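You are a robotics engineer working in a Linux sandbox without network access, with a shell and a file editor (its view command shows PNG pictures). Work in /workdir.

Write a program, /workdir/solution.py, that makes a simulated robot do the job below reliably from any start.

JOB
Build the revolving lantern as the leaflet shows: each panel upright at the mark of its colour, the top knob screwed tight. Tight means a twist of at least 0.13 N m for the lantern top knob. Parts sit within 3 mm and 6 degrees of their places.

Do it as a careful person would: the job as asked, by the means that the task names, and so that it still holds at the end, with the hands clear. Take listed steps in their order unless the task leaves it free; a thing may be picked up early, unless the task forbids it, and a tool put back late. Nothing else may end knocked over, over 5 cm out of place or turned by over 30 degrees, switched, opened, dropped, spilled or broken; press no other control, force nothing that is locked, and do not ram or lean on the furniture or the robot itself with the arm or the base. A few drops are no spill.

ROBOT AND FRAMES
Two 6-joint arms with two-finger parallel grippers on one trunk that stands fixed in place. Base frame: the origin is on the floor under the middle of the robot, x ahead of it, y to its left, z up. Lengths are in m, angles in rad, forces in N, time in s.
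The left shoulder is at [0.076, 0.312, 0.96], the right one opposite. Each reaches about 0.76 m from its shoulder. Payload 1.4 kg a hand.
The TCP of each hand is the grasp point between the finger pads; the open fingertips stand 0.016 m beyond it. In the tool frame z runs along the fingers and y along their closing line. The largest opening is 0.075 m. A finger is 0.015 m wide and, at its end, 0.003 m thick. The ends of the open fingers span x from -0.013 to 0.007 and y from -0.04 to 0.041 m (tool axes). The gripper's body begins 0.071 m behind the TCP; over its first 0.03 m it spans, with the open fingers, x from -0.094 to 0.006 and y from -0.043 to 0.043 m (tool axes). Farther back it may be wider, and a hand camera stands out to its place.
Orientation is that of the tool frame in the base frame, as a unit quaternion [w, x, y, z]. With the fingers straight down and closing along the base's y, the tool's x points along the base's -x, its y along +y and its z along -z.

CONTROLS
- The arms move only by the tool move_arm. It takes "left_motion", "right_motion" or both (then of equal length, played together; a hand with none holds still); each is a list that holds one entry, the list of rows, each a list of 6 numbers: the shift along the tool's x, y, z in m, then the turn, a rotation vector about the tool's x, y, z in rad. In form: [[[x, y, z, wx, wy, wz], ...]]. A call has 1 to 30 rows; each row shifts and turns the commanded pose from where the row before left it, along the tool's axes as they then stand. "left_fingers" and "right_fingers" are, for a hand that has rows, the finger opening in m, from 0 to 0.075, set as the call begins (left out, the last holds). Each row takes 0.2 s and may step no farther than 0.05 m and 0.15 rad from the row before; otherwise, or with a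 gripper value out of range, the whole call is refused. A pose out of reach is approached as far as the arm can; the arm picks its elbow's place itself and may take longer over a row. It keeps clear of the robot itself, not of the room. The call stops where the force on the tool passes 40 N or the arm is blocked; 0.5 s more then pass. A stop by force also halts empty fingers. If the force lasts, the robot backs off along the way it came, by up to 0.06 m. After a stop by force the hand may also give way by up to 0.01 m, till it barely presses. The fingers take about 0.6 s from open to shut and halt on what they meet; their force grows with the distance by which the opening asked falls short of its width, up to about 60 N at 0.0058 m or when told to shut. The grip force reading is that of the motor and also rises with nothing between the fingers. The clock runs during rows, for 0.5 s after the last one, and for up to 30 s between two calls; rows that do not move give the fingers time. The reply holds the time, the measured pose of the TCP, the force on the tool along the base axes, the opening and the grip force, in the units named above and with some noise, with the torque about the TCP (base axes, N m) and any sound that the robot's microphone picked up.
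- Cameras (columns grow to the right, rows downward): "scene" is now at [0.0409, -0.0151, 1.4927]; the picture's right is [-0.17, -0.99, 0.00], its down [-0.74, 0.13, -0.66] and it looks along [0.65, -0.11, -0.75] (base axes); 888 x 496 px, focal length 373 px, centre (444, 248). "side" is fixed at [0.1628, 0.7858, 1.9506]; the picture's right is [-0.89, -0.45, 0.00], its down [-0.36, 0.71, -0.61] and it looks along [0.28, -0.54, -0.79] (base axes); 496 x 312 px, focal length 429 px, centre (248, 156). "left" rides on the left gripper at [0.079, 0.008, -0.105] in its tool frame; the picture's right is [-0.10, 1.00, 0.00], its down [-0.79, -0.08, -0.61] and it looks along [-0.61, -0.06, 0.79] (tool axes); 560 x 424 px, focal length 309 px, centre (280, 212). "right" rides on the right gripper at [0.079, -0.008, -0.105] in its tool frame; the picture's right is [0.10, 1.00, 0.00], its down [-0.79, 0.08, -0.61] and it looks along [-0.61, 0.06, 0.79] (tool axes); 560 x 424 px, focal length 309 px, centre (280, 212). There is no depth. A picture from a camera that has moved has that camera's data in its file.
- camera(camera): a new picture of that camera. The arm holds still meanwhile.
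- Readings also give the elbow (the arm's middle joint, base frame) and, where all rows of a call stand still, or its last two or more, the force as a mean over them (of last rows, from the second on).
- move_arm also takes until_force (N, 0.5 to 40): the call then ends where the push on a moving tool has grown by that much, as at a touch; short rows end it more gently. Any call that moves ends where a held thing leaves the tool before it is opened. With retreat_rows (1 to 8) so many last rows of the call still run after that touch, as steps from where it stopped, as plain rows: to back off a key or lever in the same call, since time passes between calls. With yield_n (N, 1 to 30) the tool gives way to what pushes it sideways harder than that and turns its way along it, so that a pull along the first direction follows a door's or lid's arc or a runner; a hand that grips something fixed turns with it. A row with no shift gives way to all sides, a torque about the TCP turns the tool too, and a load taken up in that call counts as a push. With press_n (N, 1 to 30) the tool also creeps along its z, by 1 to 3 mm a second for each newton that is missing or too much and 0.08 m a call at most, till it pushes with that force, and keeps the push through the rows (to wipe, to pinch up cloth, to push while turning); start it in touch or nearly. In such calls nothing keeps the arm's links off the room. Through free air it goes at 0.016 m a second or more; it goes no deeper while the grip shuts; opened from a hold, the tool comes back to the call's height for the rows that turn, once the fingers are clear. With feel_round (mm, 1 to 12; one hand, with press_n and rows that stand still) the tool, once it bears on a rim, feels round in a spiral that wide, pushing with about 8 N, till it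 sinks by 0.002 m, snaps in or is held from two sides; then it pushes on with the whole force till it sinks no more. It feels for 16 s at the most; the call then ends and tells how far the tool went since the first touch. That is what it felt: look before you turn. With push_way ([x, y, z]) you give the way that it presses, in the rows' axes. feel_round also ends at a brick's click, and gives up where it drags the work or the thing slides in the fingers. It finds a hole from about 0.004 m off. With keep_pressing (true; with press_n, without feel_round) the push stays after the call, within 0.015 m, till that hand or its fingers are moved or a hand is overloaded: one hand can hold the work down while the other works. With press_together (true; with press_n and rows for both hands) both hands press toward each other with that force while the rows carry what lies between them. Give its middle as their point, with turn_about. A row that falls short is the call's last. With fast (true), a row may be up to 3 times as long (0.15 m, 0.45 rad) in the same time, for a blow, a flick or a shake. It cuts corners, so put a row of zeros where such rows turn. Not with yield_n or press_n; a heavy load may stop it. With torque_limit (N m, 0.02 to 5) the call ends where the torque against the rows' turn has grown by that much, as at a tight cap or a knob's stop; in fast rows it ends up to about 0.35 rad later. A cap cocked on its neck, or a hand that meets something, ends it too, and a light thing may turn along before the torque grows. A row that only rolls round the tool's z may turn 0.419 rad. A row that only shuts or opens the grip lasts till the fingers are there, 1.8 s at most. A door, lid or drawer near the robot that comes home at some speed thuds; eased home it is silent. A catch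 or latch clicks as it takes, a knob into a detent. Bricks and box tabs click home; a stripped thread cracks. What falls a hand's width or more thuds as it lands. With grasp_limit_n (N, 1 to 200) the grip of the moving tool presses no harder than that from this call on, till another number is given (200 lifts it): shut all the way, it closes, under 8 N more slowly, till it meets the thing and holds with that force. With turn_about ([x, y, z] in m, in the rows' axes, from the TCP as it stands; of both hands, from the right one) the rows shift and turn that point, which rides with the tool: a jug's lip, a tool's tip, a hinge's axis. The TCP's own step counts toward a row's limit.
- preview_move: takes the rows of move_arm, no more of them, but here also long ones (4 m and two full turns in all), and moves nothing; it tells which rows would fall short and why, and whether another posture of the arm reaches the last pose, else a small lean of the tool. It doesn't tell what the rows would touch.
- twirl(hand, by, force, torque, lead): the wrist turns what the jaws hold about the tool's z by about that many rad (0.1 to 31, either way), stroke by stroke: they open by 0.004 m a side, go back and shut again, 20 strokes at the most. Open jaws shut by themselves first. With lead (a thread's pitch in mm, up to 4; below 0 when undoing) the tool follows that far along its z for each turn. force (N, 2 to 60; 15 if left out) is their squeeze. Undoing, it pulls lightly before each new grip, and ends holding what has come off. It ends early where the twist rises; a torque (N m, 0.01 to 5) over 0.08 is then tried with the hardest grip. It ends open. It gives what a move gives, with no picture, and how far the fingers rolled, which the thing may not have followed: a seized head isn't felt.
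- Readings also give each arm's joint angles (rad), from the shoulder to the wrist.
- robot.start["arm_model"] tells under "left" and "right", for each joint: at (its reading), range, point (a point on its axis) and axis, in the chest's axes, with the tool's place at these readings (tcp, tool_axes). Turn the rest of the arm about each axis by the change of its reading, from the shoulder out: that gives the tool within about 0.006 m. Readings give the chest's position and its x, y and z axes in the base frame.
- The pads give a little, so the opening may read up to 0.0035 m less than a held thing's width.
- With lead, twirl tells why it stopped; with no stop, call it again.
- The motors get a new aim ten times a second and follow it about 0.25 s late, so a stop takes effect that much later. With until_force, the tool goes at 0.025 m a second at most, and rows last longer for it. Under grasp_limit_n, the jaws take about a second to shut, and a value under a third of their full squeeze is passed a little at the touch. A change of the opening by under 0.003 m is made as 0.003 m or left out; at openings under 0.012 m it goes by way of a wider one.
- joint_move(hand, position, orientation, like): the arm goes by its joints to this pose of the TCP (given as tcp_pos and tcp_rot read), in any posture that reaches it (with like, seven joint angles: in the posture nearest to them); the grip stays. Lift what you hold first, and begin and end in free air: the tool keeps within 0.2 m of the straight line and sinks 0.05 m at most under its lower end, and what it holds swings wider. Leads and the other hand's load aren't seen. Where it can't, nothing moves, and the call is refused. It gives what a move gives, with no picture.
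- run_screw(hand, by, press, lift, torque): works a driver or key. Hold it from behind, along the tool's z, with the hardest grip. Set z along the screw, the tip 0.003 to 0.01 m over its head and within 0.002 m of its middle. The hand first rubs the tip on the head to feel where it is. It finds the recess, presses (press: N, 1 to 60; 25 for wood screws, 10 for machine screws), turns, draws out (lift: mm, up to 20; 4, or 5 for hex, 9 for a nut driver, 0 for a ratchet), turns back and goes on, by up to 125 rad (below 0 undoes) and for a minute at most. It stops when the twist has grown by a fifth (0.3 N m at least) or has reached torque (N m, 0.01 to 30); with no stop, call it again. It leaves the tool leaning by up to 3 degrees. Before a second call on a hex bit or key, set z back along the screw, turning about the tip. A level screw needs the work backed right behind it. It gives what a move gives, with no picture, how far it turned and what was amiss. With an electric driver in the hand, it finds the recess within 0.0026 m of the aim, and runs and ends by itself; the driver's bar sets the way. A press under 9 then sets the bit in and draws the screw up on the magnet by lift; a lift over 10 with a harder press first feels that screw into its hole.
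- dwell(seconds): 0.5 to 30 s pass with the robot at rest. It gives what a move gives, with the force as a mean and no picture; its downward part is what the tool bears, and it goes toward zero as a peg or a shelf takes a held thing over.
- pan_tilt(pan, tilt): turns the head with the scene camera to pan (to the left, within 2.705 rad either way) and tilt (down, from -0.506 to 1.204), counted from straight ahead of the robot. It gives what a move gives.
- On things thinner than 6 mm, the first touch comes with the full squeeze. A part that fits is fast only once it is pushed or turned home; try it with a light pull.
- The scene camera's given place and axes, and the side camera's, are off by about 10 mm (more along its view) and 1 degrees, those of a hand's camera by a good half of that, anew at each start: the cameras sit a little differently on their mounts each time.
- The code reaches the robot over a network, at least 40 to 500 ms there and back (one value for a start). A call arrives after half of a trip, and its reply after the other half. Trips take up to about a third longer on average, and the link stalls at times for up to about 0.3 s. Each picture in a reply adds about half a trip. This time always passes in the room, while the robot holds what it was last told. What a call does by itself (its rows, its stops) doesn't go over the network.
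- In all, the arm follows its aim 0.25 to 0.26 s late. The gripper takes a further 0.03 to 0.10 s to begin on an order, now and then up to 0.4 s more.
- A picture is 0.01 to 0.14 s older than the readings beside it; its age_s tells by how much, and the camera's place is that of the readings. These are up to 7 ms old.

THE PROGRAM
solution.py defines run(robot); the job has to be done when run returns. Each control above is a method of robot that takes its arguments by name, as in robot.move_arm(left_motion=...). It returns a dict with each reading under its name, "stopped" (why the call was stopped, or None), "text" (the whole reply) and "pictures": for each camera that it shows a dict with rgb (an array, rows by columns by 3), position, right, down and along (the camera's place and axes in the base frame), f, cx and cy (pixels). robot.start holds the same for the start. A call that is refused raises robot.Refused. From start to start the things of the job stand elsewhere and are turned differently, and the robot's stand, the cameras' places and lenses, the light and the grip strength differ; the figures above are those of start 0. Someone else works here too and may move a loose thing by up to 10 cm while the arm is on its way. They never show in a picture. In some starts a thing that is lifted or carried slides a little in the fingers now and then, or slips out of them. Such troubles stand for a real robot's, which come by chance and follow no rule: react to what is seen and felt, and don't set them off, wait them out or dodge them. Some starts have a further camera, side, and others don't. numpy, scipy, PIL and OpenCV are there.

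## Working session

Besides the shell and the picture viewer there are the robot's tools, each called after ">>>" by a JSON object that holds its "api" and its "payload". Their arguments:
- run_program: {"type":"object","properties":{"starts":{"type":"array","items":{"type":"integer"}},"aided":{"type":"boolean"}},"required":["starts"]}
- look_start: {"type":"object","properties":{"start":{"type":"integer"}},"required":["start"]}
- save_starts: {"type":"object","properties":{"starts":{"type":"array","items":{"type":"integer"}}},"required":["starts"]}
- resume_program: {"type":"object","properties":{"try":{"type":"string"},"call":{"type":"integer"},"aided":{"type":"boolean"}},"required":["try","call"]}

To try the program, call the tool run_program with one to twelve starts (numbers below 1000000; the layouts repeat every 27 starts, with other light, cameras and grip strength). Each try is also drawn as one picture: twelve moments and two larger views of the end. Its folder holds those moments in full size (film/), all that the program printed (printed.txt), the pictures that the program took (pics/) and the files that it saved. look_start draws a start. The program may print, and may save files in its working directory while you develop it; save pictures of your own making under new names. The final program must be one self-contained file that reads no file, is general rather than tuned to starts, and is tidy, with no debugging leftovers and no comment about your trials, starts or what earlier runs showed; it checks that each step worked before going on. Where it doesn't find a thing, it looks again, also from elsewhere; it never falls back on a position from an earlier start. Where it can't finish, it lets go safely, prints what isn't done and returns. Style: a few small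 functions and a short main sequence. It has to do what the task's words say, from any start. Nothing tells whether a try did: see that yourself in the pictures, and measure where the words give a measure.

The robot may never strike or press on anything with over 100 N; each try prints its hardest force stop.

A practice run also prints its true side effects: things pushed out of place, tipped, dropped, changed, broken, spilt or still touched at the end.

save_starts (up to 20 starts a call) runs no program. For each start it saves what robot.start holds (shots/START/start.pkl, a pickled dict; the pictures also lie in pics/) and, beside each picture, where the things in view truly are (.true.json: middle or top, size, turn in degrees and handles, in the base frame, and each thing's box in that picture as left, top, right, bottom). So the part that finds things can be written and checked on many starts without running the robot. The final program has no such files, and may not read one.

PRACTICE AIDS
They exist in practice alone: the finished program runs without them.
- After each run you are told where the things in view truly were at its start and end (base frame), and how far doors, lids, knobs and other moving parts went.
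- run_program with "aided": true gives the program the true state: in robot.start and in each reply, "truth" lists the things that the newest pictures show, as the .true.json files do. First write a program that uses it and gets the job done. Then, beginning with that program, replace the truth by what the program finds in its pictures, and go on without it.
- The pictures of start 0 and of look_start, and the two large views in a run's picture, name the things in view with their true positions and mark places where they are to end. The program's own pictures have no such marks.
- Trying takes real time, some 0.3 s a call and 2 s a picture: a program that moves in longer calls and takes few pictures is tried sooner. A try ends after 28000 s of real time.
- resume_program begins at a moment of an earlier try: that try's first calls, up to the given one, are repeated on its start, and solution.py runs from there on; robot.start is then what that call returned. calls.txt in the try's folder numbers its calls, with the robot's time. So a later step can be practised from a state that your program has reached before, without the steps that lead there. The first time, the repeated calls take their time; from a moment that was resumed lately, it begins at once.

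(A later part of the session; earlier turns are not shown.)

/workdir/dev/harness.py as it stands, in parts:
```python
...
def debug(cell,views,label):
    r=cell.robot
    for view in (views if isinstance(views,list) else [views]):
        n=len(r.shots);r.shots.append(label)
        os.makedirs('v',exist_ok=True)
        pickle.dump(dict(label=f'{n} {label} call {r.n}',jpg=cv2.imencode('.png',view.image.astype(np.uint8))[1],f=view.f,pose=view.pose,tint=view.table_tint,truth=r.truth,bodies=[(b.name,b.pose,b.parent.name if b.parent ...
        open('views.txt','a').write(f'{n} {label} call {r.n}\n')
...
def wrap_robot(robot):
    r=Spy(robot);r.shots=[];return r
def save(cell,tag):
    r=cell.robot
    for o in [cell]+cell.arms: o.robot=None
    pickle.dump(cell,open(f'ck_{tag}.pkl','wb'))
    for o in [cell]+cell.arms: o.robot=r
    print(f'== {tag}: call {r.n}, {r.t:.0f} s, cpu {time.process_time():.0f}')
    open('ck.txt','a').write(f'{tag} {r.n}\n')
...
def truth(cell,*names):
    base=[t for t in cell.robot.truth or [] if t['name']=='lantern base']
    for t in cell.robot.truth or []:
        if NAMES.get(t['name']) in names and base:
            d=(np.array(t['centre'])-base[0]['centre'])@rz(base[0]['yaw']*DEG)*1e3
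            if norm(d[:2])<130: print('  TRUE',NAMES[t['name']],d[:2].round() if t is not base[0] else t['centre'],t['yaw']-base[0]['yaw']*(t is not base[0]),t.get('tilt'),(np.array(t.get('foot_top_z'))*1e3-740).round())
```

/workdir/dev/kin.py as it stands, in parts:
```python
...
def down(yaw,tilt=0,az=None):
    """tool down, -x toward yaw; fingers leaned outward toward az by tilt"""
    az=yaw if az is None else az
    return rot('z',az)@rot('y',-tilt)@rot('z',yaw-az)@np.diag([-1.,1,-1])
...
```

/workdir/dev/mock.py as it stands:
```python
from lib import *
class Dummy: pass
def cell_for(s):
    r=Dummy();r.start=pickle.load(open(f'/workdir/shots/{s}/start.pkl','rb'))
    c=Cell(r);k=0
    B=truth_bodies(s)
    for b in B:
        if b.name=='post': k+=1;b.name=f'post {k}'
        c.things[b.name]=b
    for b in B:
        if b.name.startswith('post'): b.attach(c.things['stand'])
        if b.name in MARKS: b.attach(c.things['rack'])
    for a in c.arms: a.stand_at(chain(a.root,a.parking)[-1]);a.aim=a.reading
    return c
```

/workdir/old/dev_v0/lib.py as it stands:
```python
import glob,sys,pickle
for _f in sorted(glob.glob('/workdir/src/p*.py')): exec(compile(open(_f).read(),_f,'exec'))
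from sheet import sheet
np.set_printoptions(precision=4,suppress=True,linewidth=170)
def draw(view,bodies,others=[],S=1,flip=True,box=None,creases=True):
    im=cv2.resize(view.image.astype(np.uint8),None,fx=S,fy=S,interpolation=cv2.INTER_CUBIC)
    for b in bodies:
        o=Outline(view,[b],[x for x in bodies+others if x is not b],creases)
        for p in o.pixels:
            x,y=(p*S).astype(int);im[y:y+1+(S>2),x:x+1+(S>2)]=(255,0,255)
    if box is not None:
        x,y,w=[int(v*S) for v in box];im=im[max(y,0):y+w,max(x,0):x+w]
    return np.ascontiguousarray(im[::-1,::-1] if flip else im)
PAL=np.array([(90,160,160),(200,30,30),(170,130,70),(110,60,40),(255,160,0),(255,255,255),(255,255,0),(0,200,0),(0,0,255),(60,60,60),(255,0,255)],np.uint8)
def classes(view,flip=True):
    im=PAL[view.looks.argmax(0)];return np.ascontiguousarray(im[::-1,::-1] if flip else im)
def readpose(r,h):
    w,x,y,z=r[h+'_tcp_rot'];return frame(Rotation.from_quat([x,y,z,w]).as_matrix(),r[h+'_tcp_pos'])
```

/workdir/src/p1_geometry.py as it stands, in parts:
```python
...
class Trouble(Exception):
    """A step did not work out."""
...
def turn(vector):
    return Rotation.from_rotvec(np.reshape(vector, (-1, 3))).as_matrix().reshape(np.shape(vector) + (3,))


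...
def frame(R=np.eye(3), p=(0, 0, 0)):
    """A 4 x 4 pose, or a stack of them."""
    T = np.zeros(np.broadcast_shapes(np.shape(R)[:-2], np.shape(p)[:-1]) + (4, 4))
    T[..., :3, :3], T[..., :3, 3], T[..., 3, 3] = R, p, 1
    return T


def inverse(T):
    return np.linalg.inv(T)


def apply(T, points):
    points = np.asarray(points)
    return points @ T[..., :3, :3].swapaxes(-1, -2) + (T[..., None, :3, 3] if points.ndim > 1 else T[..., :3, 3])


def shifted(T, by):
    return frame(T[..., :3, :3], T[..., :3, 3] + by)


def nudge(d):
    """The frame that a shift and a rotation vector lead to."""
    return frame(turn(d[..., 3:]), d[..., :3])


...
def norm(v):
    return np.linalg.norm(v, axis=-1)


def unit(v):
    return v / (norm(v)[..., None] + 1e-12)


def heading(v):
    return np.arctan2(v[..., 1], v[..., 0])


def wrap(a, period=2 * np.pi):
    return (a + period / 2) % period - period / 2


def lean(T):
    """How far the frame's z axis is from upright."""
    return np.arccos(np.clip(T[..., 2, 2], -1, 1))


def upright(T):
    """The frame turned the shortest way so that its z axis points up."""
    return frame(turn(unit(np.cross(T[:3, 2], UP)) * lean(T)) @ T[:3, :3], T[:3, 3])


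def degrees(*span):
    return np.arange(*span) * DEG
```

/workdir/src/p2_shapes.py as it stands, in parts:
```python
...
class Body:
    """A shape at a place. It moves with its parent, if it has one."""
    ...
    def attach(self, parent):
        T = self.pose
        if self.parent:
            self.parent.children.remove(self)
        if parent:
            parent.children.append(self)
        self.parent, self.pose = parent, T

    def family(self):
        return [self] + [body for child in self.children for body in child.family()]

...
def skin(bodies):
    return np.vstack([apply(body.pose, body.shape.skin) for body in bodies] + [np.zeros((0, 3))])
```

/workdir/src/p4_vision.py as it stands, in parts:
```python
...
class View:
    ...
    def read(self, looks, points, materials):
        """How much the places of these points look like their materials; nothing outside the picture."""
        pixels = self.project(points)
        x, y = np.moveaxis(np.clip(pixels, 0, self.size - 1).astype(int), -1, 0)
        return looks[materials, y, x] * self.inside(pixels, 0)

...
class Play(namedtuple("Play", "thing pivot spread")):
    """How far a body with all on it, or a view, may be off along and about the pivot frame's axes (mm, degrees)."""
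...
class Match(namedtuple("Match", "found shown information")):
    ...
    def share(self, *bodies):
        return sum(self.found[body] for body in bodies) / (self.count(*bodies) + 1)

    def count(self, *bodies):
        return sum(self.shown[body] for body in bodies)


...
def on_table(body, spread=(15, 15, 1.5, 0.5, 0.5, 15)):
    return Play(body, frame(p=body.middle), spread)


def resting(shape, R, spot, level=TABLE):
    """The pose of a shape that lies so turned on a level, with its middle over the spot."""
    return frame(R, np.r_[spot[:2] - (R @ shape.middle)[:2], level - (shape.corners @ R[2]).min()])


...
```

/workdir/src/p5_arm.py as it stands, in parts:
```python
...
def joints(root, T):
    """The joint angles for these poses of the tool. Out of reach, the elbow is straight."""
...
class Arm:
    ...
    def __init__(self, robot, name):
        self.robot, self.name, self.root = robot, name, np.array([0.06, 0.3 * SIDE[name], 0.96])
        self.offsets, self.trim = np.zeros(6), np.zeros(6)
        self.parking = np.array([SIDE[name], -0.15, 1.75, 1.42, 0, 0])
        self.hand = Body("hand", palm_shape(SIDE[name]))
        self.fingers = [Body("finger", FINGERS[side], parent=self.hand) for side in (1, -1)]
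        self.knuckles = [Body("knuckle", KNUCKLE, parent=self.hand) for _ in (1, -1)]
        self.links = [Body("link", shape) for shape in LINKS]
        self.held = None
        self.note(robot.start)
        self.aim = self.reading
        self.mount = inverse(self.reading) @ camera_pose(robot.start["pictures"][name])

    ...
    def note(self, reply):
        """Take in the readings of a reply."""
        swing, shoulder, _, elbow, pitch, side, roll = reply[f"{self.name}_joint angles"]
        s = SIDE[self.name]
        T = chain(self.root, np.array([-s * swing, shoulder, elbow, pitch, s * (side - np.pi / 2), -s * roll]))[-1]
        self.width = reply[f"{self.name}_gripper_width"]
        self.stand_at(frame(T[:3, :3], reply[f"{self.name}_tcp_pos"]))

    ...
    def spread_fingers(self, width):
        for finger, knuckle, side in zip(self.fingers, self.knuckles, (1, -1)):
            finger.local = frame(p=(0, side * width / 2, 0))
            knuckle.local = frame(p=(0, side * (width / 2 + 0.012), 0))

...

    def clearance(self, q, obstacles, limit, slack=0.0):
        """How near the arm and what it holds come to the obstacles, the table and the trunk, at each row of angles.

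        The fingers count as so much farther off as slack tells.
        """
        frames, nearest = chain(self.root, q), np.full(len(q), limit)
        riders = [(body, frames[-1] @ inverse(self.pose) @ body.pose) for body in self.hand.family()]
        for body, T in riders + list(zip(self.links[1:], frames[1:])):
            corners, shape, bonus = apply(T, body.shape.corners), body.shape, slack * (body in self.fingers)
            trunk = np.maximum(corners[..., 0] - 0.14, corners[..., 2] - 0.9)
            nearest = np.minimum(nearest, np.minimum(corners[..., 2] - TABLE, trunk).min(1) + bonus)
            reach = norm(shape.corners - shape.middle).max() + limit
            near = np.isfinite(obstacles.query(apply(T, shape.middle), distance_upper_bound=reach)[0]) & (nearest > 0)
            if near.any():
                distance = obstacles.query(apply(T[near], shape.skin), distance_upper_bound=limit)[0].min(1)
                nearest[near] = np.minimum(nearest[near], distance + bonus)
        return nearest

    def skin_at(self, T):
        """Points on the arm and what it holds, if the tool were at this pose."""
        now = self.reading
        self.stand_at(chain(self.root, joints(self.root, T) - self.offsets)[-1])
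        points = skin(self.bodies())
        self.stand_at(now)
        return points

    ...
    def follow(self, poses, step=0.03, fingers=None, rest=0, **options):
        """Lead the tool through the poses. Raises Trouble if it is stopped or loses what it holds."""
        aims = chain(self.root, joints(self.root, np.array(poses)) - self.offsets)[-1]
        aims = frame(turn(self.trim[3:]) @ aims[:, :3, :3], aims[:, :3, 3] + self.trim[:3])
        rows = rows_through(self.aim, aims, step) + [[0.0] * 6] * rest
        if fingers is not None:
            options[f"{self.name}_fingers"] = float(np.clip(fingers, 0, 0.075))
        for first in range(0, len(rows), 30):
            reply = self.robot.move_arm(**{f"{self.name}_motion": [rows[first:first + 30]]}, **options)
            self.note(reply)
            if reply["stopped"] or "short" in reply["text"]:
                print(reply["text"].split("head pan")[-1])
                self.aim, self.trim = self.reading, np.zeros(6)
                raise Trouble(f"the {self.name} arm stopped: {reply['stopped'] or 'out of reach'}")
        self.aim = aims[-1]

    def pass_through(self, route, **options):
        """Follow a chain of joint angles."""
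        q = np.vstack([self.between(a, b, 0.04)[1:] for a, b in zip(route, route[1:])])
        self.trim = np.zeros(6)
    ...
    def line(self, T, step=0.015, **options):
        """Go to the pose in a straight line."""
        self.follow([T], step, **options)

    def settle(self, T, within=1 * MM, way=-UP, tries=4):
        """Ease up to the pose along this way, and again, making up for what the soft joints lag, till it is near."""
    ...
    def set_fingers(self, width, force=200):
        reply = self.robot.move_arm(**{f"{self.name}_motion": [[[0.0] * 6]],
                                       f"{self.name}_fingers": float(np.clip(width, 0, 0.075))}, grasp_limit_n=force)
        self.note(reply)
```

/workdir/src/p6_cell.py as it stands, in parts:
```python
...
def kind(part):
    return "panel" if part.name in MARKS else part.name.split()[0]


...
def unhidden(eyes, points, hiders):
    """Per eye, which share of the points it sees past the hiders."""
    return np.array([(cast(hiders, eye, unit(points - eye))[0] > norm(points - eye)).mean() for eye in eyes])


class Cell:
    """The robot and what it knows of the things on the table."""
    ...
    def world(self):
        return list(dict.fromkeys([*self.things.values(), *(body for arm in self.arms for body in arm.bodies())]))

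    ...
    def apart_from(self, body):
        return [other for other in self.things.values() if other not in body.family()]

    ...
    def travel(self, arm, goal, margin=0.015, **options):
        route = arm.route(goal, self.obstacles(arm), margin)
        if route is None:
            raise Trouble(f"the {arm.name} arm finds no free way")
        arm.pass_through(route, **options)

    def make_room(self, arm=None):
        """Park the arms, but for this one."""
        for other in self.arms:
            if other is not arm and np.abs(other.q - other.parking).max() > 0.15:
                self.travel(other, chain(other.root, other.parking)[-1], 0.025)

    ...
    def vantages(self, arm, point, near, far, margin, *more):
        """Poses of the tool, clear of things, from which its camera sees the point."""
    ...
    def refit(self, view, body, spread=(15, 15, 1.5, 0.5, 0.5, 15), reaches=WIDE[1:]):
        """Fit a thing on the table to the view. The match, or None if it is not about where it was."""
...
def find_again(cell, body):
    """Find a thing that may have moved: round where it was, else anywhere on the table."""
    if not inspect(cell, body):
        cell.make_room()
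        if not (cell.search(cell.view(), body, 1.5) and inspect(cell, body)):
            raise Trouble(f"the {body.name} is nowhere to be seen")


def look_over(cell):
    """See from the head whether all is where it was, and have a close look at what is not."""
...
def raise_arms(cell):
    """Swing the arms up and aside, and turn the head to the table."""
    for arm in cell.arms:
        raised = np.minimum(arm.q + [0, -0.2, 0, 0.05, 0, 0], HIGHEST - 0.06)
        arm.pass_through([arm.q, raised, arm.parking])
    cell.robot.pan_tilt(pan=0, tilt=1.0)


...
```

```bash
cd /workdir; cat > src/p7_handling.py <<'E'
# ---------------------------------------------------------------- taking and putting

# How a part is held: at which points (the best first), how wide it is there, how far beyond the TCP the point lies
# (all in mm), after how many degrees round its axis it offers the same sides again, and the grip's force.
Grip = namedtuple("Grip", "points width depth period force")
GRIPS = {
    "base": Grip([(0, 0, 168), (0, 0, 179)], 5.8, 6, 15, 200),
    "light": Grip([(0, 0, 14)], 30, 11, 15, 25),
    "drum": Grip([(0, 0, 63.5)], 15.8, 9, 15, 30),
    "post": Grip([(0, 0, z) for z in (117, 105, 127)], 18, 2, 90, 200),
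    "panel": Grip([(x, 0, 111) for x in (0, -15, 15, -30, 30)], 4.1, 3, 180, 200),
    "roof": Grip([(0, 0, 20)], 23.8, 9, 15, 200),
    "knob": Grip([(0, 0, 9)], 25.2, 10, 15, 200),
    "tip": Grip([(0, 0, 144)], 30, 11, 180, 10),
}
BACK = frame(p=(0, 0, -0.05))
Plan = namedtuple("Plan", "arm part grasp goal lift drop")


def grasps(part):
    """Poses of the tool, in the part's frame, with the closing line level and the fingers at various slants; their ranks."""
    grip, T = GRIPS[kind(part)], part.pose
    lines = rz(degrees(0, 360, grip.period))[:, :, 1] @ T[:3, :3].T
    R = rz(heading(lines[np.abs(lines[:, 2]) < 0.2]) - np.pi / 2)[:, None] @ ry(np.pi - degrees(-50, 76, 5))
    points = apply(T, np.array(grip.points) * MM)
    poses = inverse(T) @ frame(R, points[:, None, None] - R[..., 2] * grip.depth * MM)
    return poses.reshape(-1, 4, 4), np.indices(poses.shape[:3])[0].ravel()


def stations(T, rise):
    """The tool's poses at a place, on the way back along the fingers and on the way straight up."""
    return np.stack([T, T @ frame(p=BACK[:3, 3] / 2), T @ BACK, shifted(T, rise / 2 * UP), shifted(T, rise * UP)], -3)


def slant(T):
    """How far the fingers are from pointing straight down."""
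    return np.pi - lean(T)


def options(cell, part, goals, lift, drop):
    """The arms, grasps and goals for a part that are in reach, the easiest first."""
    holders, found = [arm for arm in cell.arms if arm.held is part], []
    held, rank = (inverse(part.local)[None], np.zeros(1)) if holders else grasps(part)
    for arm in holders or [arm for arm in cell.arms if not arm.held]:
        leeway = np.ones(1) if holders else arm.leeway(stations(part.pose @ held, lift)).min(-1)
        near = np.flatnonzero(leeway > 0.01)
        if len(near) and len(goals):
            put = goals[:, None] @ held[near]
            leeway = np.minimum(leeway[near], arm.leeway(stations(put, drop)).min(-1))
            cost = 0.15 / (np.clip(leeway, 0, 0.5) + 0.1) + 0.3 * slant(put) + 0.06 * rank[near]
            found += [(cost[i, j], arm, held[near[j]], goals[i]) for i, j in np.argwhere(leeway > 0.01)]
    return [option[1:] for option in sorted(found, key=lambda option: option[0])]


def plan_move(cell, part, goals, lift, drop):
    """A way to take the part and put it at one of the goals that is in reach and clear of things, or None."""
    width, known = GRIPS[kind(part)].width * MM, {}
    carried = [body for arm in cell.arms for body in arm.hand.family()]
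    others = cKDTree(skin([body for body in cell.apart_from(part) if body not in carried]))
    own = cKDTree(skin(part.family()))

    def room(arm, T, rise, opening, obstacles, slack):
        key = arm, opening, obstacles, (T.round(3) + 0.0).tobytes()
        if key not in known:
            arm.spread_fingers(opening)
            q = joints(arm.root, stations(T, rise))
            known[key] = arm.clearance(q[:1], obstacles, 0.01, slack, False)[0]
            if known[key] >= 0.006:
                known[key] = arm.clearance(q[:5 if rise else 3], obstacles, 0.01, slack, False).min()
            arm.spread_fingers(arm.width)
        return known[key]

    def can_take(arm, T, margin):
        return (room(arm, T, 0, width + 0.022, others, 0.004) >= margin
                and room(arm, T, 0, width + 0.022, own, 0.008) >= margin)

    reachable = options(cell, part, goals, lift, drop)
    for margin in (0.01, 0.006):
        for arm, grasp, goal in reachable:
            if ((arm.held or can_take(arm, part.pose @ grasp, margin))
                    and room(arm, goal @ grasp, drop, width + 0.008, others, 0.005) >= margin):
                return Plan(arm, part, grasp, goal, lift, drop)
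    return None


def reach_for(cell, plan):
    """Look at the part from close by and, if it is where the plan has it, put the open fingers round it."""
    arm, part = plan.arm, plan.part
    cell.make_room(arm)
    planned, thing = part.pose @ plan.grasp, part.parent or part
    cell.travel(arm, planned @ BACK, fingers=GRIPS[kind(part)].width * MM + 0.022, rest=1)
    view = cell.view(arm)
    seen = cell.refit(view, thing)
    change = gap(planned, part.pose @ plan.grasp)
    print(" reach", part.name, arm.name, "tilt", round(slant(planned) / DEG), "change", show(change), round(cell.share, 2))
    cell.debug(view, f"reach {part.name}")
    if not seen or norm(change[:3]) > 0.018 or norm(change[3:]) > 12 * DEG:
        find_again(cell, thing)
        raise Trouble(f"the {part.name} is not where it was")
    arm.line(part.pose @ plan.grasp @ frame(p=(0, 0, -0.025)))
    arm.settle(part.pose @ plan.grasp, 1.5 * MM, planned[:3, 2])


def pick(cell, plan):
    """Take the part and lift it."""
    arm, part, grip = plan.arm, plan.part, GRIPS[kind(plan.part)]
    reach_for(cell, plan)
    arm.set_fingers(0, grip.force)
    if not -3.5 * MM < arm.width - grip.width * MM < 2 * MM or arm.width < 1.5 * MM:
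        let_go(arm, 0.022)
        raise Trouble(f"the fingers missed the {part.name}")
    arm.take(part)
    part.local = shifted(inverse(plan.grasp), (part.local @ plan.grasp)[:3, 3] * [1, 0, 1])
    arm.line(shifted(arm.pose, (plan.lift + 0.003) * UP), 0.008)


def let_go(arm, extra=0.008, parent=None):
    """Open the fingers and draw the hand back along them."""
    arm.give(parent)
    arm.set_fingers(arm.width + extra + 0.002)
    arm.line(arm.pose @ BACK)


def set_down(cell, plan):
    """Carry the held part to its goal on the table, and see how it has come to rest."""
    arm, at = plan.arm, plan.goal @ inverse(plan.part.local)
    cell.travel(arm, shifted(at, plan.drop * UP))
    arm.settle(shifted(at, 0.005 * UP), 2 * MM)
    arm.line(shifted(at, -0.003 * UP), 0.004)
    let_go(arm, 0.012)
    find_again(cell, plan.part)


def show(d):
    return (d * np.repeat([1e3, 1 / DEG], 3)).round(1)


# ---------------------------------------------------------------- fitting a part to the lantern

LEANS = turn(np.array([(a, b, 0) for a in (0, -1, 1) for b in (0, -1, 1)]) * 3.5 * DEG)


def posts_of(base):
    return [part for part in base.children if kind(part) == "post"]


def leaning(base):
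    return [post for post in posts_of(base) if lean(post.local) > 1.8 * DEG]


def see_posts(cell, views):
    """Fit the lantern's posts to the views: each stands upright, or leans as far as its hole lets it."""
    for post in posts_of(cell.things["base"]):
        before, tries = post.local, []
        for n, R in enumerate(LEANS):
            post.local = frame(R, before[:3, 3])
            spread = 1.5 if n else 0.4
            match = fit(views, [Play(post, post.pose, (0.01, 0.01, 0.01, spread, spread, 1))], cell.world(), (8, 4, 2))
            tries.append((match.found[post] if n else 1.2 * match.found[post] + 15, post.local))
            if n == 0 and (match.share(post) > 0.85 or match.count(post) < 40):
                break
        post.local = frame(max(tries, key=lambda item: item[0])[1][:3, :3], before[:3, 3])
        if post not in leaning(post.parent):
            post.local = frame(p=before[:3, 3])


class Fitting:
    """One hand leads a part down onto its seat in the lantern while the other hand's camera watches."""

    def __init__(self, cell, plan):
        self.cell, self.arm, self.part, self.base = cell, plan.arm, plan.part, cell.things["base"]
        self.watcher, = (arm for arm in cell.arms if arm is not plan.arm)
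        self.seat, self.top = inverse(self.base.pose) @ plan.goal, plan.drop

    def tool(self, height, aside=(0, 0)):
        """The tool's pose that holds the part so high over its seat."""
        return self.base.pose @ self.seat @ frame(p=(*aside, height)) @ inverse(self.part.local)

    def miss(self):
        return gap(self.base.pose @ self.seat, self.part.pose)

    def watch(self, height):
        """Bring the watcher to where it sees the part's foot at this height, across the other camera's line of sight."""
        cell, watcher, at = self.cell, self.watcher, self.tool(height)
        foot, corners = at @ self.part.local, self.part.shape.corners
        swept = [self.arm.skin_at(T) for T in stations(self.tool(0), self.top)]
        poses = cell.vantages(watcher, foot[:3, 3], 0.22, 0.4, 0.035, *swept)
        if not len(poses):
            raise Trouble("there is no place to watch from")
        eyes = (poses @ watcher.mount)[:, :3, 3] - foot[:3, 3]
        hand = [Body("hand", body.shape, at @ body.local) for body in self.arm.fingers + self.arm.knuckles]
        cost = np.abs(unit(eyes) @ unit((at @ self.arm.mount)[:3, 3] - foot[:3, 3])) + 0.8 * unit(eyes)[:, 2] ** 2
        cost += 4 * norm(eyes) + 0.15 * norm(joints(watcher.root, poses) - watcher.q)
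        cost -= 2 * unhidden(eyes + foot[:3, 3], apply(foot, corners[corners[:, 2] < 3 * MM]), cell.apart_from(self.part) + hand)
        cell.travel(watcher, poses[cost.argmin()], 0.025, fingers=0.075, rest=1)
        view, before = cell.view(watcher), self.base.middle
        cell.debug(view, "watch")
        if not cell.refit(view, self.base) or norm(self.base.middle - before) > 0.025:
            find_again(cell, self.base)
            raise Trouble("the lantern is not where it was")

    def sight(self):
        """See with both cameras where the lantern stands and how the part lies; tell how much of the part is seen."""
        views = [self.cell.view(self.arm), self.cell.view(self.watcher)]
        slip = Play(self.part, self.arm.pose, (3, 0.7, 3, 1, 3, 1.5))
        plays = [on_table(self.base, (4, 4, 1.5, 0.3, 0.3, 2)), Play(views[1], frame(p=self.base.middle), (3, 3, 3, 0.5, 0.5, 0.5)),
                 slip if self.arm.held else Play(self.part, self.part.pose, (2, 2, 4, 2, 2, 2))]
        before = self.part.local, self.base.pose, views[1].pose
        match = fit(views, plays, self.cell.world(), (14, 7, 3.5, 2, 2))
        miss = self.miss()
        see_posts(self.cell, views)
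        print("  sight", round(match.share(self.base), 2), round(match.share(self.part), 2), "slid", show(gap(inverse(before[0]), inverse(self.part.local))),
              "base", show(gap(before[1], self.base.pose))[:3], "miss", show(miss), [float(round(lean(b.local) / DEG, 1)) for b in posts_of(self.base)])
        self.cell.debug(views, f"sight {self.part.name}")
        if match.share(*self.base.family()) < 0.4:
            raise Trouble("the lantern is not where it was")
        if self.arm.held and leaning(self.base):
            raise Trouble("a post leans")
        return match.share(self.part)

    def align(self, height):
        for _ in range(4):
            self.arm.settle(self.tool(height), 1.5 * MM, tries=2)
            if self.sight() < 0.3:
                raise Trouble(f"the {self.part.name} is not to be seen in the fingers")
            if norm(self.miss()[:2]) < 2 * MM and norm(self.miss()[3:]) < 1.2 * DEG:
                return

    def poke(self, height, aside):
        """Feel down past the rim at this height, and stop as soon as the part is pushed aside. True if it got past."""
        self.arm.settle(self.tool(height + 4 * MM, aside), 0.8 * MM, tries=5)
        start, through = self.miss(), max(height - 4.5 * MM, 1.5 * MM)
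        for depth in (1, 3.5, 6, 8.5):
            self.arm.line(self.tool(height - depth * MM, aside), 0.003)
            miss = self.miss()
            if miss[2] < through or norm(miss[:2] - start[:2]) > 2.5 * MM:
                break
        print("  poke", round(height * 1e3), show(start)[:3], depth, show(miss))
        return miss[2] < through

    def enter(self, height):
        """Get the part past the rim at this height; where it lands on the rim, lift it and try a little aside."""
        for n in range(12):
            if n % 2 == 0:
                self.align(height + 7 * MM)
            if self.poke(height, 0.35 * MM * np.sqrt(n) * rz(2.4 * n)[:2, 0]):
                return
        raise Trouble(f"the {self.part.name} does not go in")

    def wiggle(self, height):
        """Press toward this height while circling, which frees a part that has wedged."""
        self.arm.follow([self.tool(height, 2 * MM * R[:2, 0]) for R in rz(degrees(0, 361, 60))] + [self.tool(height)], 0.005)

    def lower(self, height):
        """Lead the part down in short steps, as long as it follows."""
        step = 0.008
        while self.miss()[2] > height + 3 * MM:
            top = self.miss()[2]
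            aim = max(top - step, height - 3 * MM)
            self.arm.line(self.tool(aim), 0.005)
            step = min(1.5 * step, 0.02)
            if self.miss()[2] > max((top + aim) / 2, height + 3 * MM):
                self.wiggle(self.miss()[2] - 0.008)
                print("  wiggled", round(aim * 1e3), show(self.miss()))
                step = 0.008
                if self.miss()[2] > top - 2.5 * MM:
                    return

    def lead_in(self, rims):
        """Bring the held part over the lantern and down past its rims onto its seat; failing that, back up."""
        self.watch(rims[0])
        self.cell.travel(self.arm, self.tool(self.top), 0.012)
        try:
            self.sight()
            if self.top > rims[0] + 0.03:
                self.align(self.top - 0.012)
            for rim in rims:
                self.enter(rim)
            if rims[-1] > 0.05:
                self.lower(rims[-1] - 0.025)
                self.sight()
            self.lower(0)
            print("  down", show(self.miss()))
            if self.miss()[2] > 6 * MM:
                raise Trouble(f"the {self.part.name} sticks")
        except Trouble:
            self.arm.line(shifted(self.arm.pose, max(self.top - self.miss()[2], 0) * UP), 0.008)
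            raise

    def release(self):
        """Let go of the part, and check that it sits on its seat."""
        self.arm.line(self.tool(self.miss()[2] - 0.005), 0.005)
        let_go(self.arm, parent=self.base)
        self.part.local = self.seat @ frame(p=max(self.miss()[2], 0) * UP)
        seen, miss = self.sight(), self.miss()
        if seen < 0.35 or norm(miss[:2]) > 3 * MM or miss[2] > 3.5 * MM or norm(miss[3:5]) > 5 * DEG:
            raise Trouble(f"the {self.part.name} does not sit right")
        if kind(self.part) != "post" or self.part not in leaning(self.base):
            self.part.local = self.seat
E
python3 - <<'E'
s=open('/workdir/src/p5_arm.py').read()
s=s.replace('''    def clearance(self, q, obstacles, limit, slack=0.0):
        """How near the arm and what it holds come to the obstacles, the table and the trunk, at each row of angles.
''','''    def clearance(self, q, obstacles, limit, slack=0.0, loaded=True):
        """How near the arm, with its load or without, comes to the obstacles, the table and the trunk, per row of angles.
''')
s=s.replace('''        riders = [(body, frames[-1] @ inverse(self.pose) @ body.pose) for body in self.hand.family()]
''','''        riders = self.hand.family() if loaded else [self.hand, *self.fingers, *self.knuckles]
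        riders = [(body, frames[-1] @ inverse(self.pose) @ body.pose) for body in riders]
''')
s=s.replace('''            self.note(reply)
            if reply["stopped"] or "short" in reply["text"]:
                print(reply["text"].split("head pan")[-1])
                self.aim, self.trim = self.reading, np.zeros(6)
                raise Trouble(f"the {self.name} arm stopped: {reply['stopped'] or 'out of reach'}")
        self.aim = aims[-1]
''','''            self.note(reply)
            lost = self.held and self.width < self.held_width - 2 * MM
            if lost or reply["stopped"] or "short" in reply["text"]:
                print(reply["text"].split("head pan")[-1])
                self.aim, self.trim = self.reading, np.zeros(6)
                if lost:
                    raise Trouble(f"the {self.give().name} has slipped out of the fingers")
                raise Trouble(f"the {self.name} arm stopped: {reply['stopped'] or 'out of reach'}")
        self.aim = aims[-1]
''')
s=s.replace('''        self.held = None
''','''        self.held, self.held_width = None, 0
''')
s+='''
    def take(self, part):
        part.attach(self.hand)
        self.held, self.held_width = part, self.width

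    def give(self, parent=None):
        """Note that what was held is held no more."""
        part, self.held = self.held, None
        if part:
            part.attach(parent)
        return part
'''
open('/workdir/src/p5_arm.py','w').write(s)
E
cat > src/p8_job.py <<'E'
# ---------------------------------------------------------------- making things ready for a step

# A step of the leaflet: the part, its seats on the base (all alike), how far it is lifted from where it rests,
# how high over its seat it is clear of the lantern, and at which heights it meets a rim on its way down.
Step = namedtuple("Step", "name seats lift clear rims")
SPIN, QUARTERS = rz(degrees(0, 360, 15)), rz(degrees(0, 360, 90))
BEST_SPOT, BEST_HEADING = np.array([0.37, -0.02]), -5 * DEG


def free_poses(cell, thing, poses, margin):
    """Those of the poses at which the thing is on the table and clear of all else."""
    carried = [body for arm in cell.arms for body in arm.hand.family()]
    others = cKDTree(skin([body for body in cell.apart_from(thing) if body not in carried]))
    points = apply(inverse(thing.pose), skin(thing.family()))
    points = points[np.unique(np.round(points / 0.008), axis=0, return_index=True)[1]]
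    inset = np.clip(np.ptp(points[:, :2], axis=0).max() / 2, 0.035, 0.06)
    return (T for T in poses if apply(T, thing.shape.middle)[0] > cell.table_edge + inset
            and np.isinf(others.query(apply(T, points), distance_upper_bound=margin)[0]).all())


def way_between(A, B, lift):
    """Poses on the straight way from A to B, so much higher."""
    d = gap(A, B)
    return shifted(A @ nudge(np.linspace(0, 1, int(norm(d[:3]) / 0.01 + norm(d[3:]) / 0.15) + 2)[:, None] * d), lift * UP)


def shift_holder(cell, holder, handles, poses, lifts):
    """Take a holder by one of the handles and move it straight to the first of the poses that it can get to."""
    for pose in itertools.islice(free_poses(cell, holder, poses, 0.012), 40):
        ways = {lift: way_between(holder.pose, pose, lift)[1:] for lift in lifts}
        lifts_free = [lift for lift, way in ways.items() if len(list(free_poses(cell, holder, way, 0.006))) == len(way)]
        for lift, handle in itertools.product(lifts_free[:1], handles):
            local = inverse(holder.pose) @ handle.pose
            plan = plan_move(cell, handle, (pose @ local)[None], lift, lift)
            if plan:
                print("shift", holder.name, "by", handle.name, show(gap(holder.pose, pose)), lift)
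                pick(cell, plan)
                plan.arm.line(shifted(plan.goal @ plan.grasp, lift * UP), 0.01)
                plan.arm.line(shifted(plan.goal @ plan.grasp, -0.003 * UP), 0.005, rest=1)
                let_go(plan.arm, 0.02)
                if handle is not holder:
                    holder.pose = handle.pose @ inverse(local)
                    handle.attach(holder)
                holder.pose = resting(holder.shape, upright(holder.pose)[:3, :3], holder.middle)
                find_again(cell, holder)
                return


def awkwardness(cell, T):
    """How ill a pose of the lantern suits the arms."""
    reach = np.min([norm(T[..., :2, 3] - arm.root[:2]) for arm in cell.arms], axis=0)
    askew = np.abs(wrap(heading(T[..., :3, 0]) - BEST_HEADING, np.pi / 2))
    return 0.5 * norm(T[..., :2, 3] - BEST_SPOT) + 0.25 * askew + 2 * np.maximum(reach - 0.40, 0)


def place_lantern(cell, gain=0.05):
    """Move the lantern by its rod to where the hands get at it from all sides, if that is better by so much."""
    base = cell.things["base"]
    now = heading(base.pose[:3, 0])
    spots = np.mgrid[0.3:0.5:0.01, -0.16:0.2:0.015, TABLE:1].reshape(3, -1).T
    poses = frame(rz(now - wrap(now - BEST_HEADING, np.pi / 2) + np.array([0, -8, 8]) * DEG)[:, None], spots).reshape(-1, 4, 4)
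    cost = awkwardness(cell, poses)
    order = [i for i in np.argsort(cost) if cost[i] < awkwardness(cell, base.pose) - gain]
    shift_holder(cell, base, [base], poses[order], (0.01, 0.045))


def straighten_posts(cell):
    """Pinch the top of each leaning post toward where it should be, which lets it fall upright again."""
    base = cell.things["base"]
    for post in leaning(base):
        tip = Body("tip", post.shape, frame(rz(heading(post.local[:3, 2]) + np.pi / 2), post.local[:3, 3]), base)
        try:
            plan = plan_move(cell, tip, tip.pose[None], 0, 0)
            if not plan:
                raise Trouble("a leaning post is out of reach")
            reach_for(cell, plan)
        finally:
            base.children.remove(tip)
        plan.arm.set_fingers(0.016, GRIPS["tip"].force)
        let_go(plan.arm, 0.02)
        post.local = frame(p=post.local[:3, 3])


def rests(cell, part, turns):
    """Free places for the part on the table, near the arms."""
    spots = np.mgrid[0.3:0.56:0.04, -0.3:0.31:0.05].reshape(2, -1).T
    spots = spots[np.argsort(norm(spots - [0.42, 0]))]
    free = free_poses(cell, part, [resting(part.shape, np.eye(3), spot) for spot in spots], 0.04)
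    return np.array([resting(part.shape, R, T[:3, 3]) for T in itertools.islice(free, 12) for R in turns]).reshape(-1, 4, 4)


def regrasp(cell, part, lift):
    """Put the part down where it is easier to take: standing if it can be stood up, else lying nearer by."""
    for turns in (SPIN[::2], LYING):
        plan = plan_move(cell, part, rests(cell, part, turns), lift, 0.025)
        if plan:
            print("regrasp", part.name, plan.arm.name, round(slant(part.pose @ plan.grasp) / DEG), round(slant(plan.goal @ plan.grasp) / DEG))
            if not plan.arm.held:
                pick(cell, plan)
            set_down(cell, plan)
            return
    raise Trouble(f"the {part.name} is out of reach")


# ---------------------------------------------------------------- the job

def leaflet():
    """The steps in their order."""
    yield Step("light", frame(SPIN, (0, -0.026, 0.018)), 0.02, 0.005, [0.004])
    yield Step("drum", frame(SPIN, (0, 0, 0.062)), 0.02, 0.118, [0.064])
    for k, R in enumerate(QUARTERS):
        yield Step(f"post {k + 1}", frame(QUARTERS, R @ (0.056, 0.056, 0.010)), 0.02, 0.012, [0.011])
    for colour in ("green", "yellow", "blue", "red"):
        seats = frame(QUARTERS[MARKS[colour]]) @ frame(QUARTERS[1::2], (0.056, 0, 0.0235))
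        yield Step(colour, seats, 0.026, 0.135, [0.1345, 0.1195])
    yield Step("roof", frame(QUARTERS, (0, 0, 0.143)), 0.02, 0.037, [0.036, 0.015])


def try_step(cell, step):
    part, base = cell.things[step.name], cell.things["base"]
    look_over(cell)
    straighten_posts(cell)
    place_lantern(cell)
    lift = step.clear + 0.01 if part.parent is base else step.lift
    plan = plan_move(cell, part, base.pose @ step.seats, lift, step.clear + 0.02)
    if not plan:
        regrasp(cell, part, lift)
        return False
    if not plan.arm.held:
        pick(cell, plan)
    fitting = Fitting(cell, plan)
    fitting.lead_in(step.rims)
    fitting.release()
    return True


def persist(cell, action, *details, tries=8):
    """Repeat an action till it tells that it is done, as long as there are tries left."""
    for _ in range(tries):
        try:
            if action(cell, *details) is not False:
                return True
        except Trouble as trouble:
            print(f"Trying again: {trouble}.")
    return False
E
cat > solution.py <<'E'
import sys;sys.path.insert(0,'/workdir/dev')
from harness import *
def run(robot):
    robot=wrap_robot(robot)
    c=Cell(robot)
    raise_arms(c)
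    assert persist(c,survey,tries=3)
    print('edge',c.table_edge)
    save(c,'survey')
    for step in leaflet():
        ok=persist(c,try_step,step,tries=5)
        truth(c,'base',kind(c.things[step.name]),step.name)
        if not ok: print('FAILED',step.name);return
        save(c,step.name)
E
python3 -c "
import sys;sys.path.insert(0,'dev')
from mock import *
c=cell_for(3);c.table_edge=.3
for st in leaflet(): print(st.name,end=' ')
t=time.time();print(len(rests(c,c.things['knob'],LYING)),time.time()-t)
"
```

```text
light drum post 1 post 2 post 3 post 4 green yellow blue red roof 144 0.00720977783203125
```

>>> {"api": "run_program", "payload": {"starts": [30], "aided": true}}

```text
start 30: the program ran to its end; ended at 956 s after 519 calls; force stops 0; side effects: ln boat is still touched; picture: runs/024_start30/film.png
truly, at the start (base frame, m): lantern base middle [0.559, 0.107, 0.83], turned 151.0 degrees; battery tea light middle [0.47, 0.451, 0.755], turned 83.0 degrees; paper fish drum middle [0.653, -0.161, 0.774], turned -27.0 degrees; grooved post middle [0.372, 0.404, 0.824], turned -89.0 degrees; grooved post middle [0.373, 0.356, 0.824], turned -89.0 degrees; grooved post middle [0.373, 0.308, 0.824], turned -89.0 degrees; grooved post middle [0.374, 0.26, 0.824], turned -89.0 degrees; carp panel middle [0.523, -0.261, 0.805], turned -72.0 degrees; moon panel middle [0.38, -0.306, 0.805], turned -72.0 degrees; lotus panel middle [0.472, -0.277, 0.805], turned -72.0 degrees; boat panel middle [0.428, -0.291, 0.805], turned -72.0 degrees; lantern roof middle [0.594, 0.34, 0.752], turned 90.0 degrees; lantern top knob middle [0.522, -0.072, 0.753], turned -172.0 degrees; post block middle [0.373, 0.332, 0.752], turned -89.0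 degrees; slotted block middle [0.45, -0.284, 0.753], turned -72.0 degrees
truly, at the end (base frame, m): lantern base middle [0.375, -0.046, 0.83], turned 175.0 degrees; battery tea light middle [0.377, -0.02, 0.773], turned -180.0 degrees; paper fish drum middle [0.376, -0.045, 0.836], turned -39.0 degrees; grooved post middle [0.325, 0.016, 0.824], turned -95.0 degrees; grooved post middle [0.436, 0.005, 0.824], turned -93.0 degrees; grooved post middle [0.426, -0.106, 0.824], turned -95.0 degrees; grooved post middle [0.314, -0.096, 0.824], turned -94.0 degrees; carp panel middle [0.524, -0.261, 0.805], turned -73.0 degrees; moon panel middle [0.319, -0.04, 0.823], turned 84.0 degrees; lotus panel middle [0.371, -0.101, 0.823], turned -5.0 degrees; boat panel middle [0.182, -0.447, 0.988], turned -53.0 degrees; lantern roof middle [0.594, 0.34, 0.752], turned 90.0 degrees; lantern top knob middle [0.522, -0.072, 0.753], turned -172.0 degrees; post block middle [0.373, 0.332, 0.752], turned -89.0 degrees; slotted block middle [0.449, -0.285, 0.753], turned -73.0 degrees
w right tilt 35 change [ 1.8  0.6 -0.2  2.2 -0.1 -1.2] 0.92
  sight 0.78 0.7 slid [-0.  -0.9 -0.7  3.3 -0.4 -0.7] base [ 0.9 -7.2 -3.1] miss [  4.9  -7.4 161.   -3.3  -0.5  -0.2] [0.0, 0.0, 0.0, 0.0]
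  sight 0.8 0.72 slid [ 0.7  1.   0.  -0.9  0.1 -1. ] base [ 0.7 -0.1  0.6] miss [ -1.3  -0.5 141.3   0.7  -0.1  -0.3] [0.0, 0.0, 0.0, 0.0]
  poke 134 [  0.2   0.2 139.2] 6 [ -0.3   0.2 128.6  -0.1  -0.   -0. ]
  sight 0.85 0.71 slid [-0.3  0.  -0.4 -0.   0.  -0. ] base [ 1.5 -1.2  0. ] miss [  0.7   0.6 124.8   0.1  -0.2   0. ] [0.0, 0.0, 0.0, 0.0]
  poke 120 [ -0.2   0.3 122.8] 6 [ -0.5   0.9 114.   -0.    0.   -0.1]
  sight 0.79 0.64 slid [-0.6 -0.9  0.8  0.8  0.7  1. ] base [ 1.1  0.7 -0.2] miss [-1.3 -1.1 93.9  0.1  0.7  1.2] [0.0, 0.0, 0.0, 0.0]
  down [-0.4 -2.7  0.1 -0.4  0.3  0. ]
  sight 0.87 0.82 slid [ 1.2 -0.9  1.1  0.3  0.3  0.4] base [0.3 0.9 0.6] miss [ 0.6  1.3 -0.9 -0.3  0.3 -0.4] [0.0, 0.0, 0.0, 0.0]
  TRUE base [0.375, -0.046, 0.83] 175.0 0 [  0. 180.]
  TRUE yellow [56. -1.] -91.0 0 [ 24. 143.]
== yellow: call 483, 881 s, cpu 105
 [base 0.79/372 5] [stand 0.94/66 4] [rack 0.62/169 6] [roof 0.98/120 1] [knob 0.85/10 3]
 reach blue right tilt 45 change [-0.6  0.2  0.5  0.3  0.1 -0.1] 0.94
  sight 0.74 0.83 slid [ 3.1 -0.9  0.8  6.  -0.  -3.7] base [ 1.9 -7.6 -2.4] miss [  3.  -17.9 162.9  -6.6  -0.4   1.4] [0.0, 0.0, 0.0, 0.0]
  sight 0.8 0.79 slid [-0.2 -0.3 -0.8 -0.1  0.2  0.1] base [ 0.2  0.1 -0.8] miss [ -2.3  -2.3 142.    0.3  -0.3  -0. ] [0.0, 0.0, 0.0, 0.0]
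  sight 0.79 0.8 slid [ 0.2  0.1 -0.4  0.1 -0.   0.1] base [-0.2 -0.5  0. ] miss [  0.5   0.4 143.    0.4  -0.3  -0.3] [0.0, 0.0, 0.0, 0.0]
  poke 134 [ -0.7  -0.  138.9] 3.5 [ -0.4  -0.9 129.5  -0.1   0.1   0. ]
  sight 0.77 0.81 slid [ 1.4 -1.1 -5.9 -0.5 -0.3  0.3] base [ 2.7 -4.7 -2.2] miss [  0.7   2.8 125.8   0.4   0.   -0.7] [0.0, 0.0, 2.1, 0.0]
Trying again: a post leans.
 [base 0.82/373 12] [stand 0.94/66 4] [rack 0.60/120 6] [roof 0.98/120 1] [knob 0.85/10 3]
Trying again: a leaning post is out of reach.
 [base 0.81/373 12] [stand 0.94/66 4] [rack 0.58/120 6] [roof 0.98/120 1] [knob 0.85/10 3]
Trying again: a leaning post is out of reach.
 [base 0.81/373 12] [stand 0.94/66 4] [rack 0.59/120 6] [roof 0.98/120 1] [knob 0.85/10 3]
Trying again: a leaning post is out of reach.
 [base 0.81/373 12] [stand 0.94/66 4] [rack 0.59/120 6] [roof 0.98/120 1] [knob 0.85/10 3]
Trying again: a leaning post is out of reach.
  TRUE base [0.375, -0.046, 0.83] 175.0 0 [  0. 180.]
FAILED blue
```

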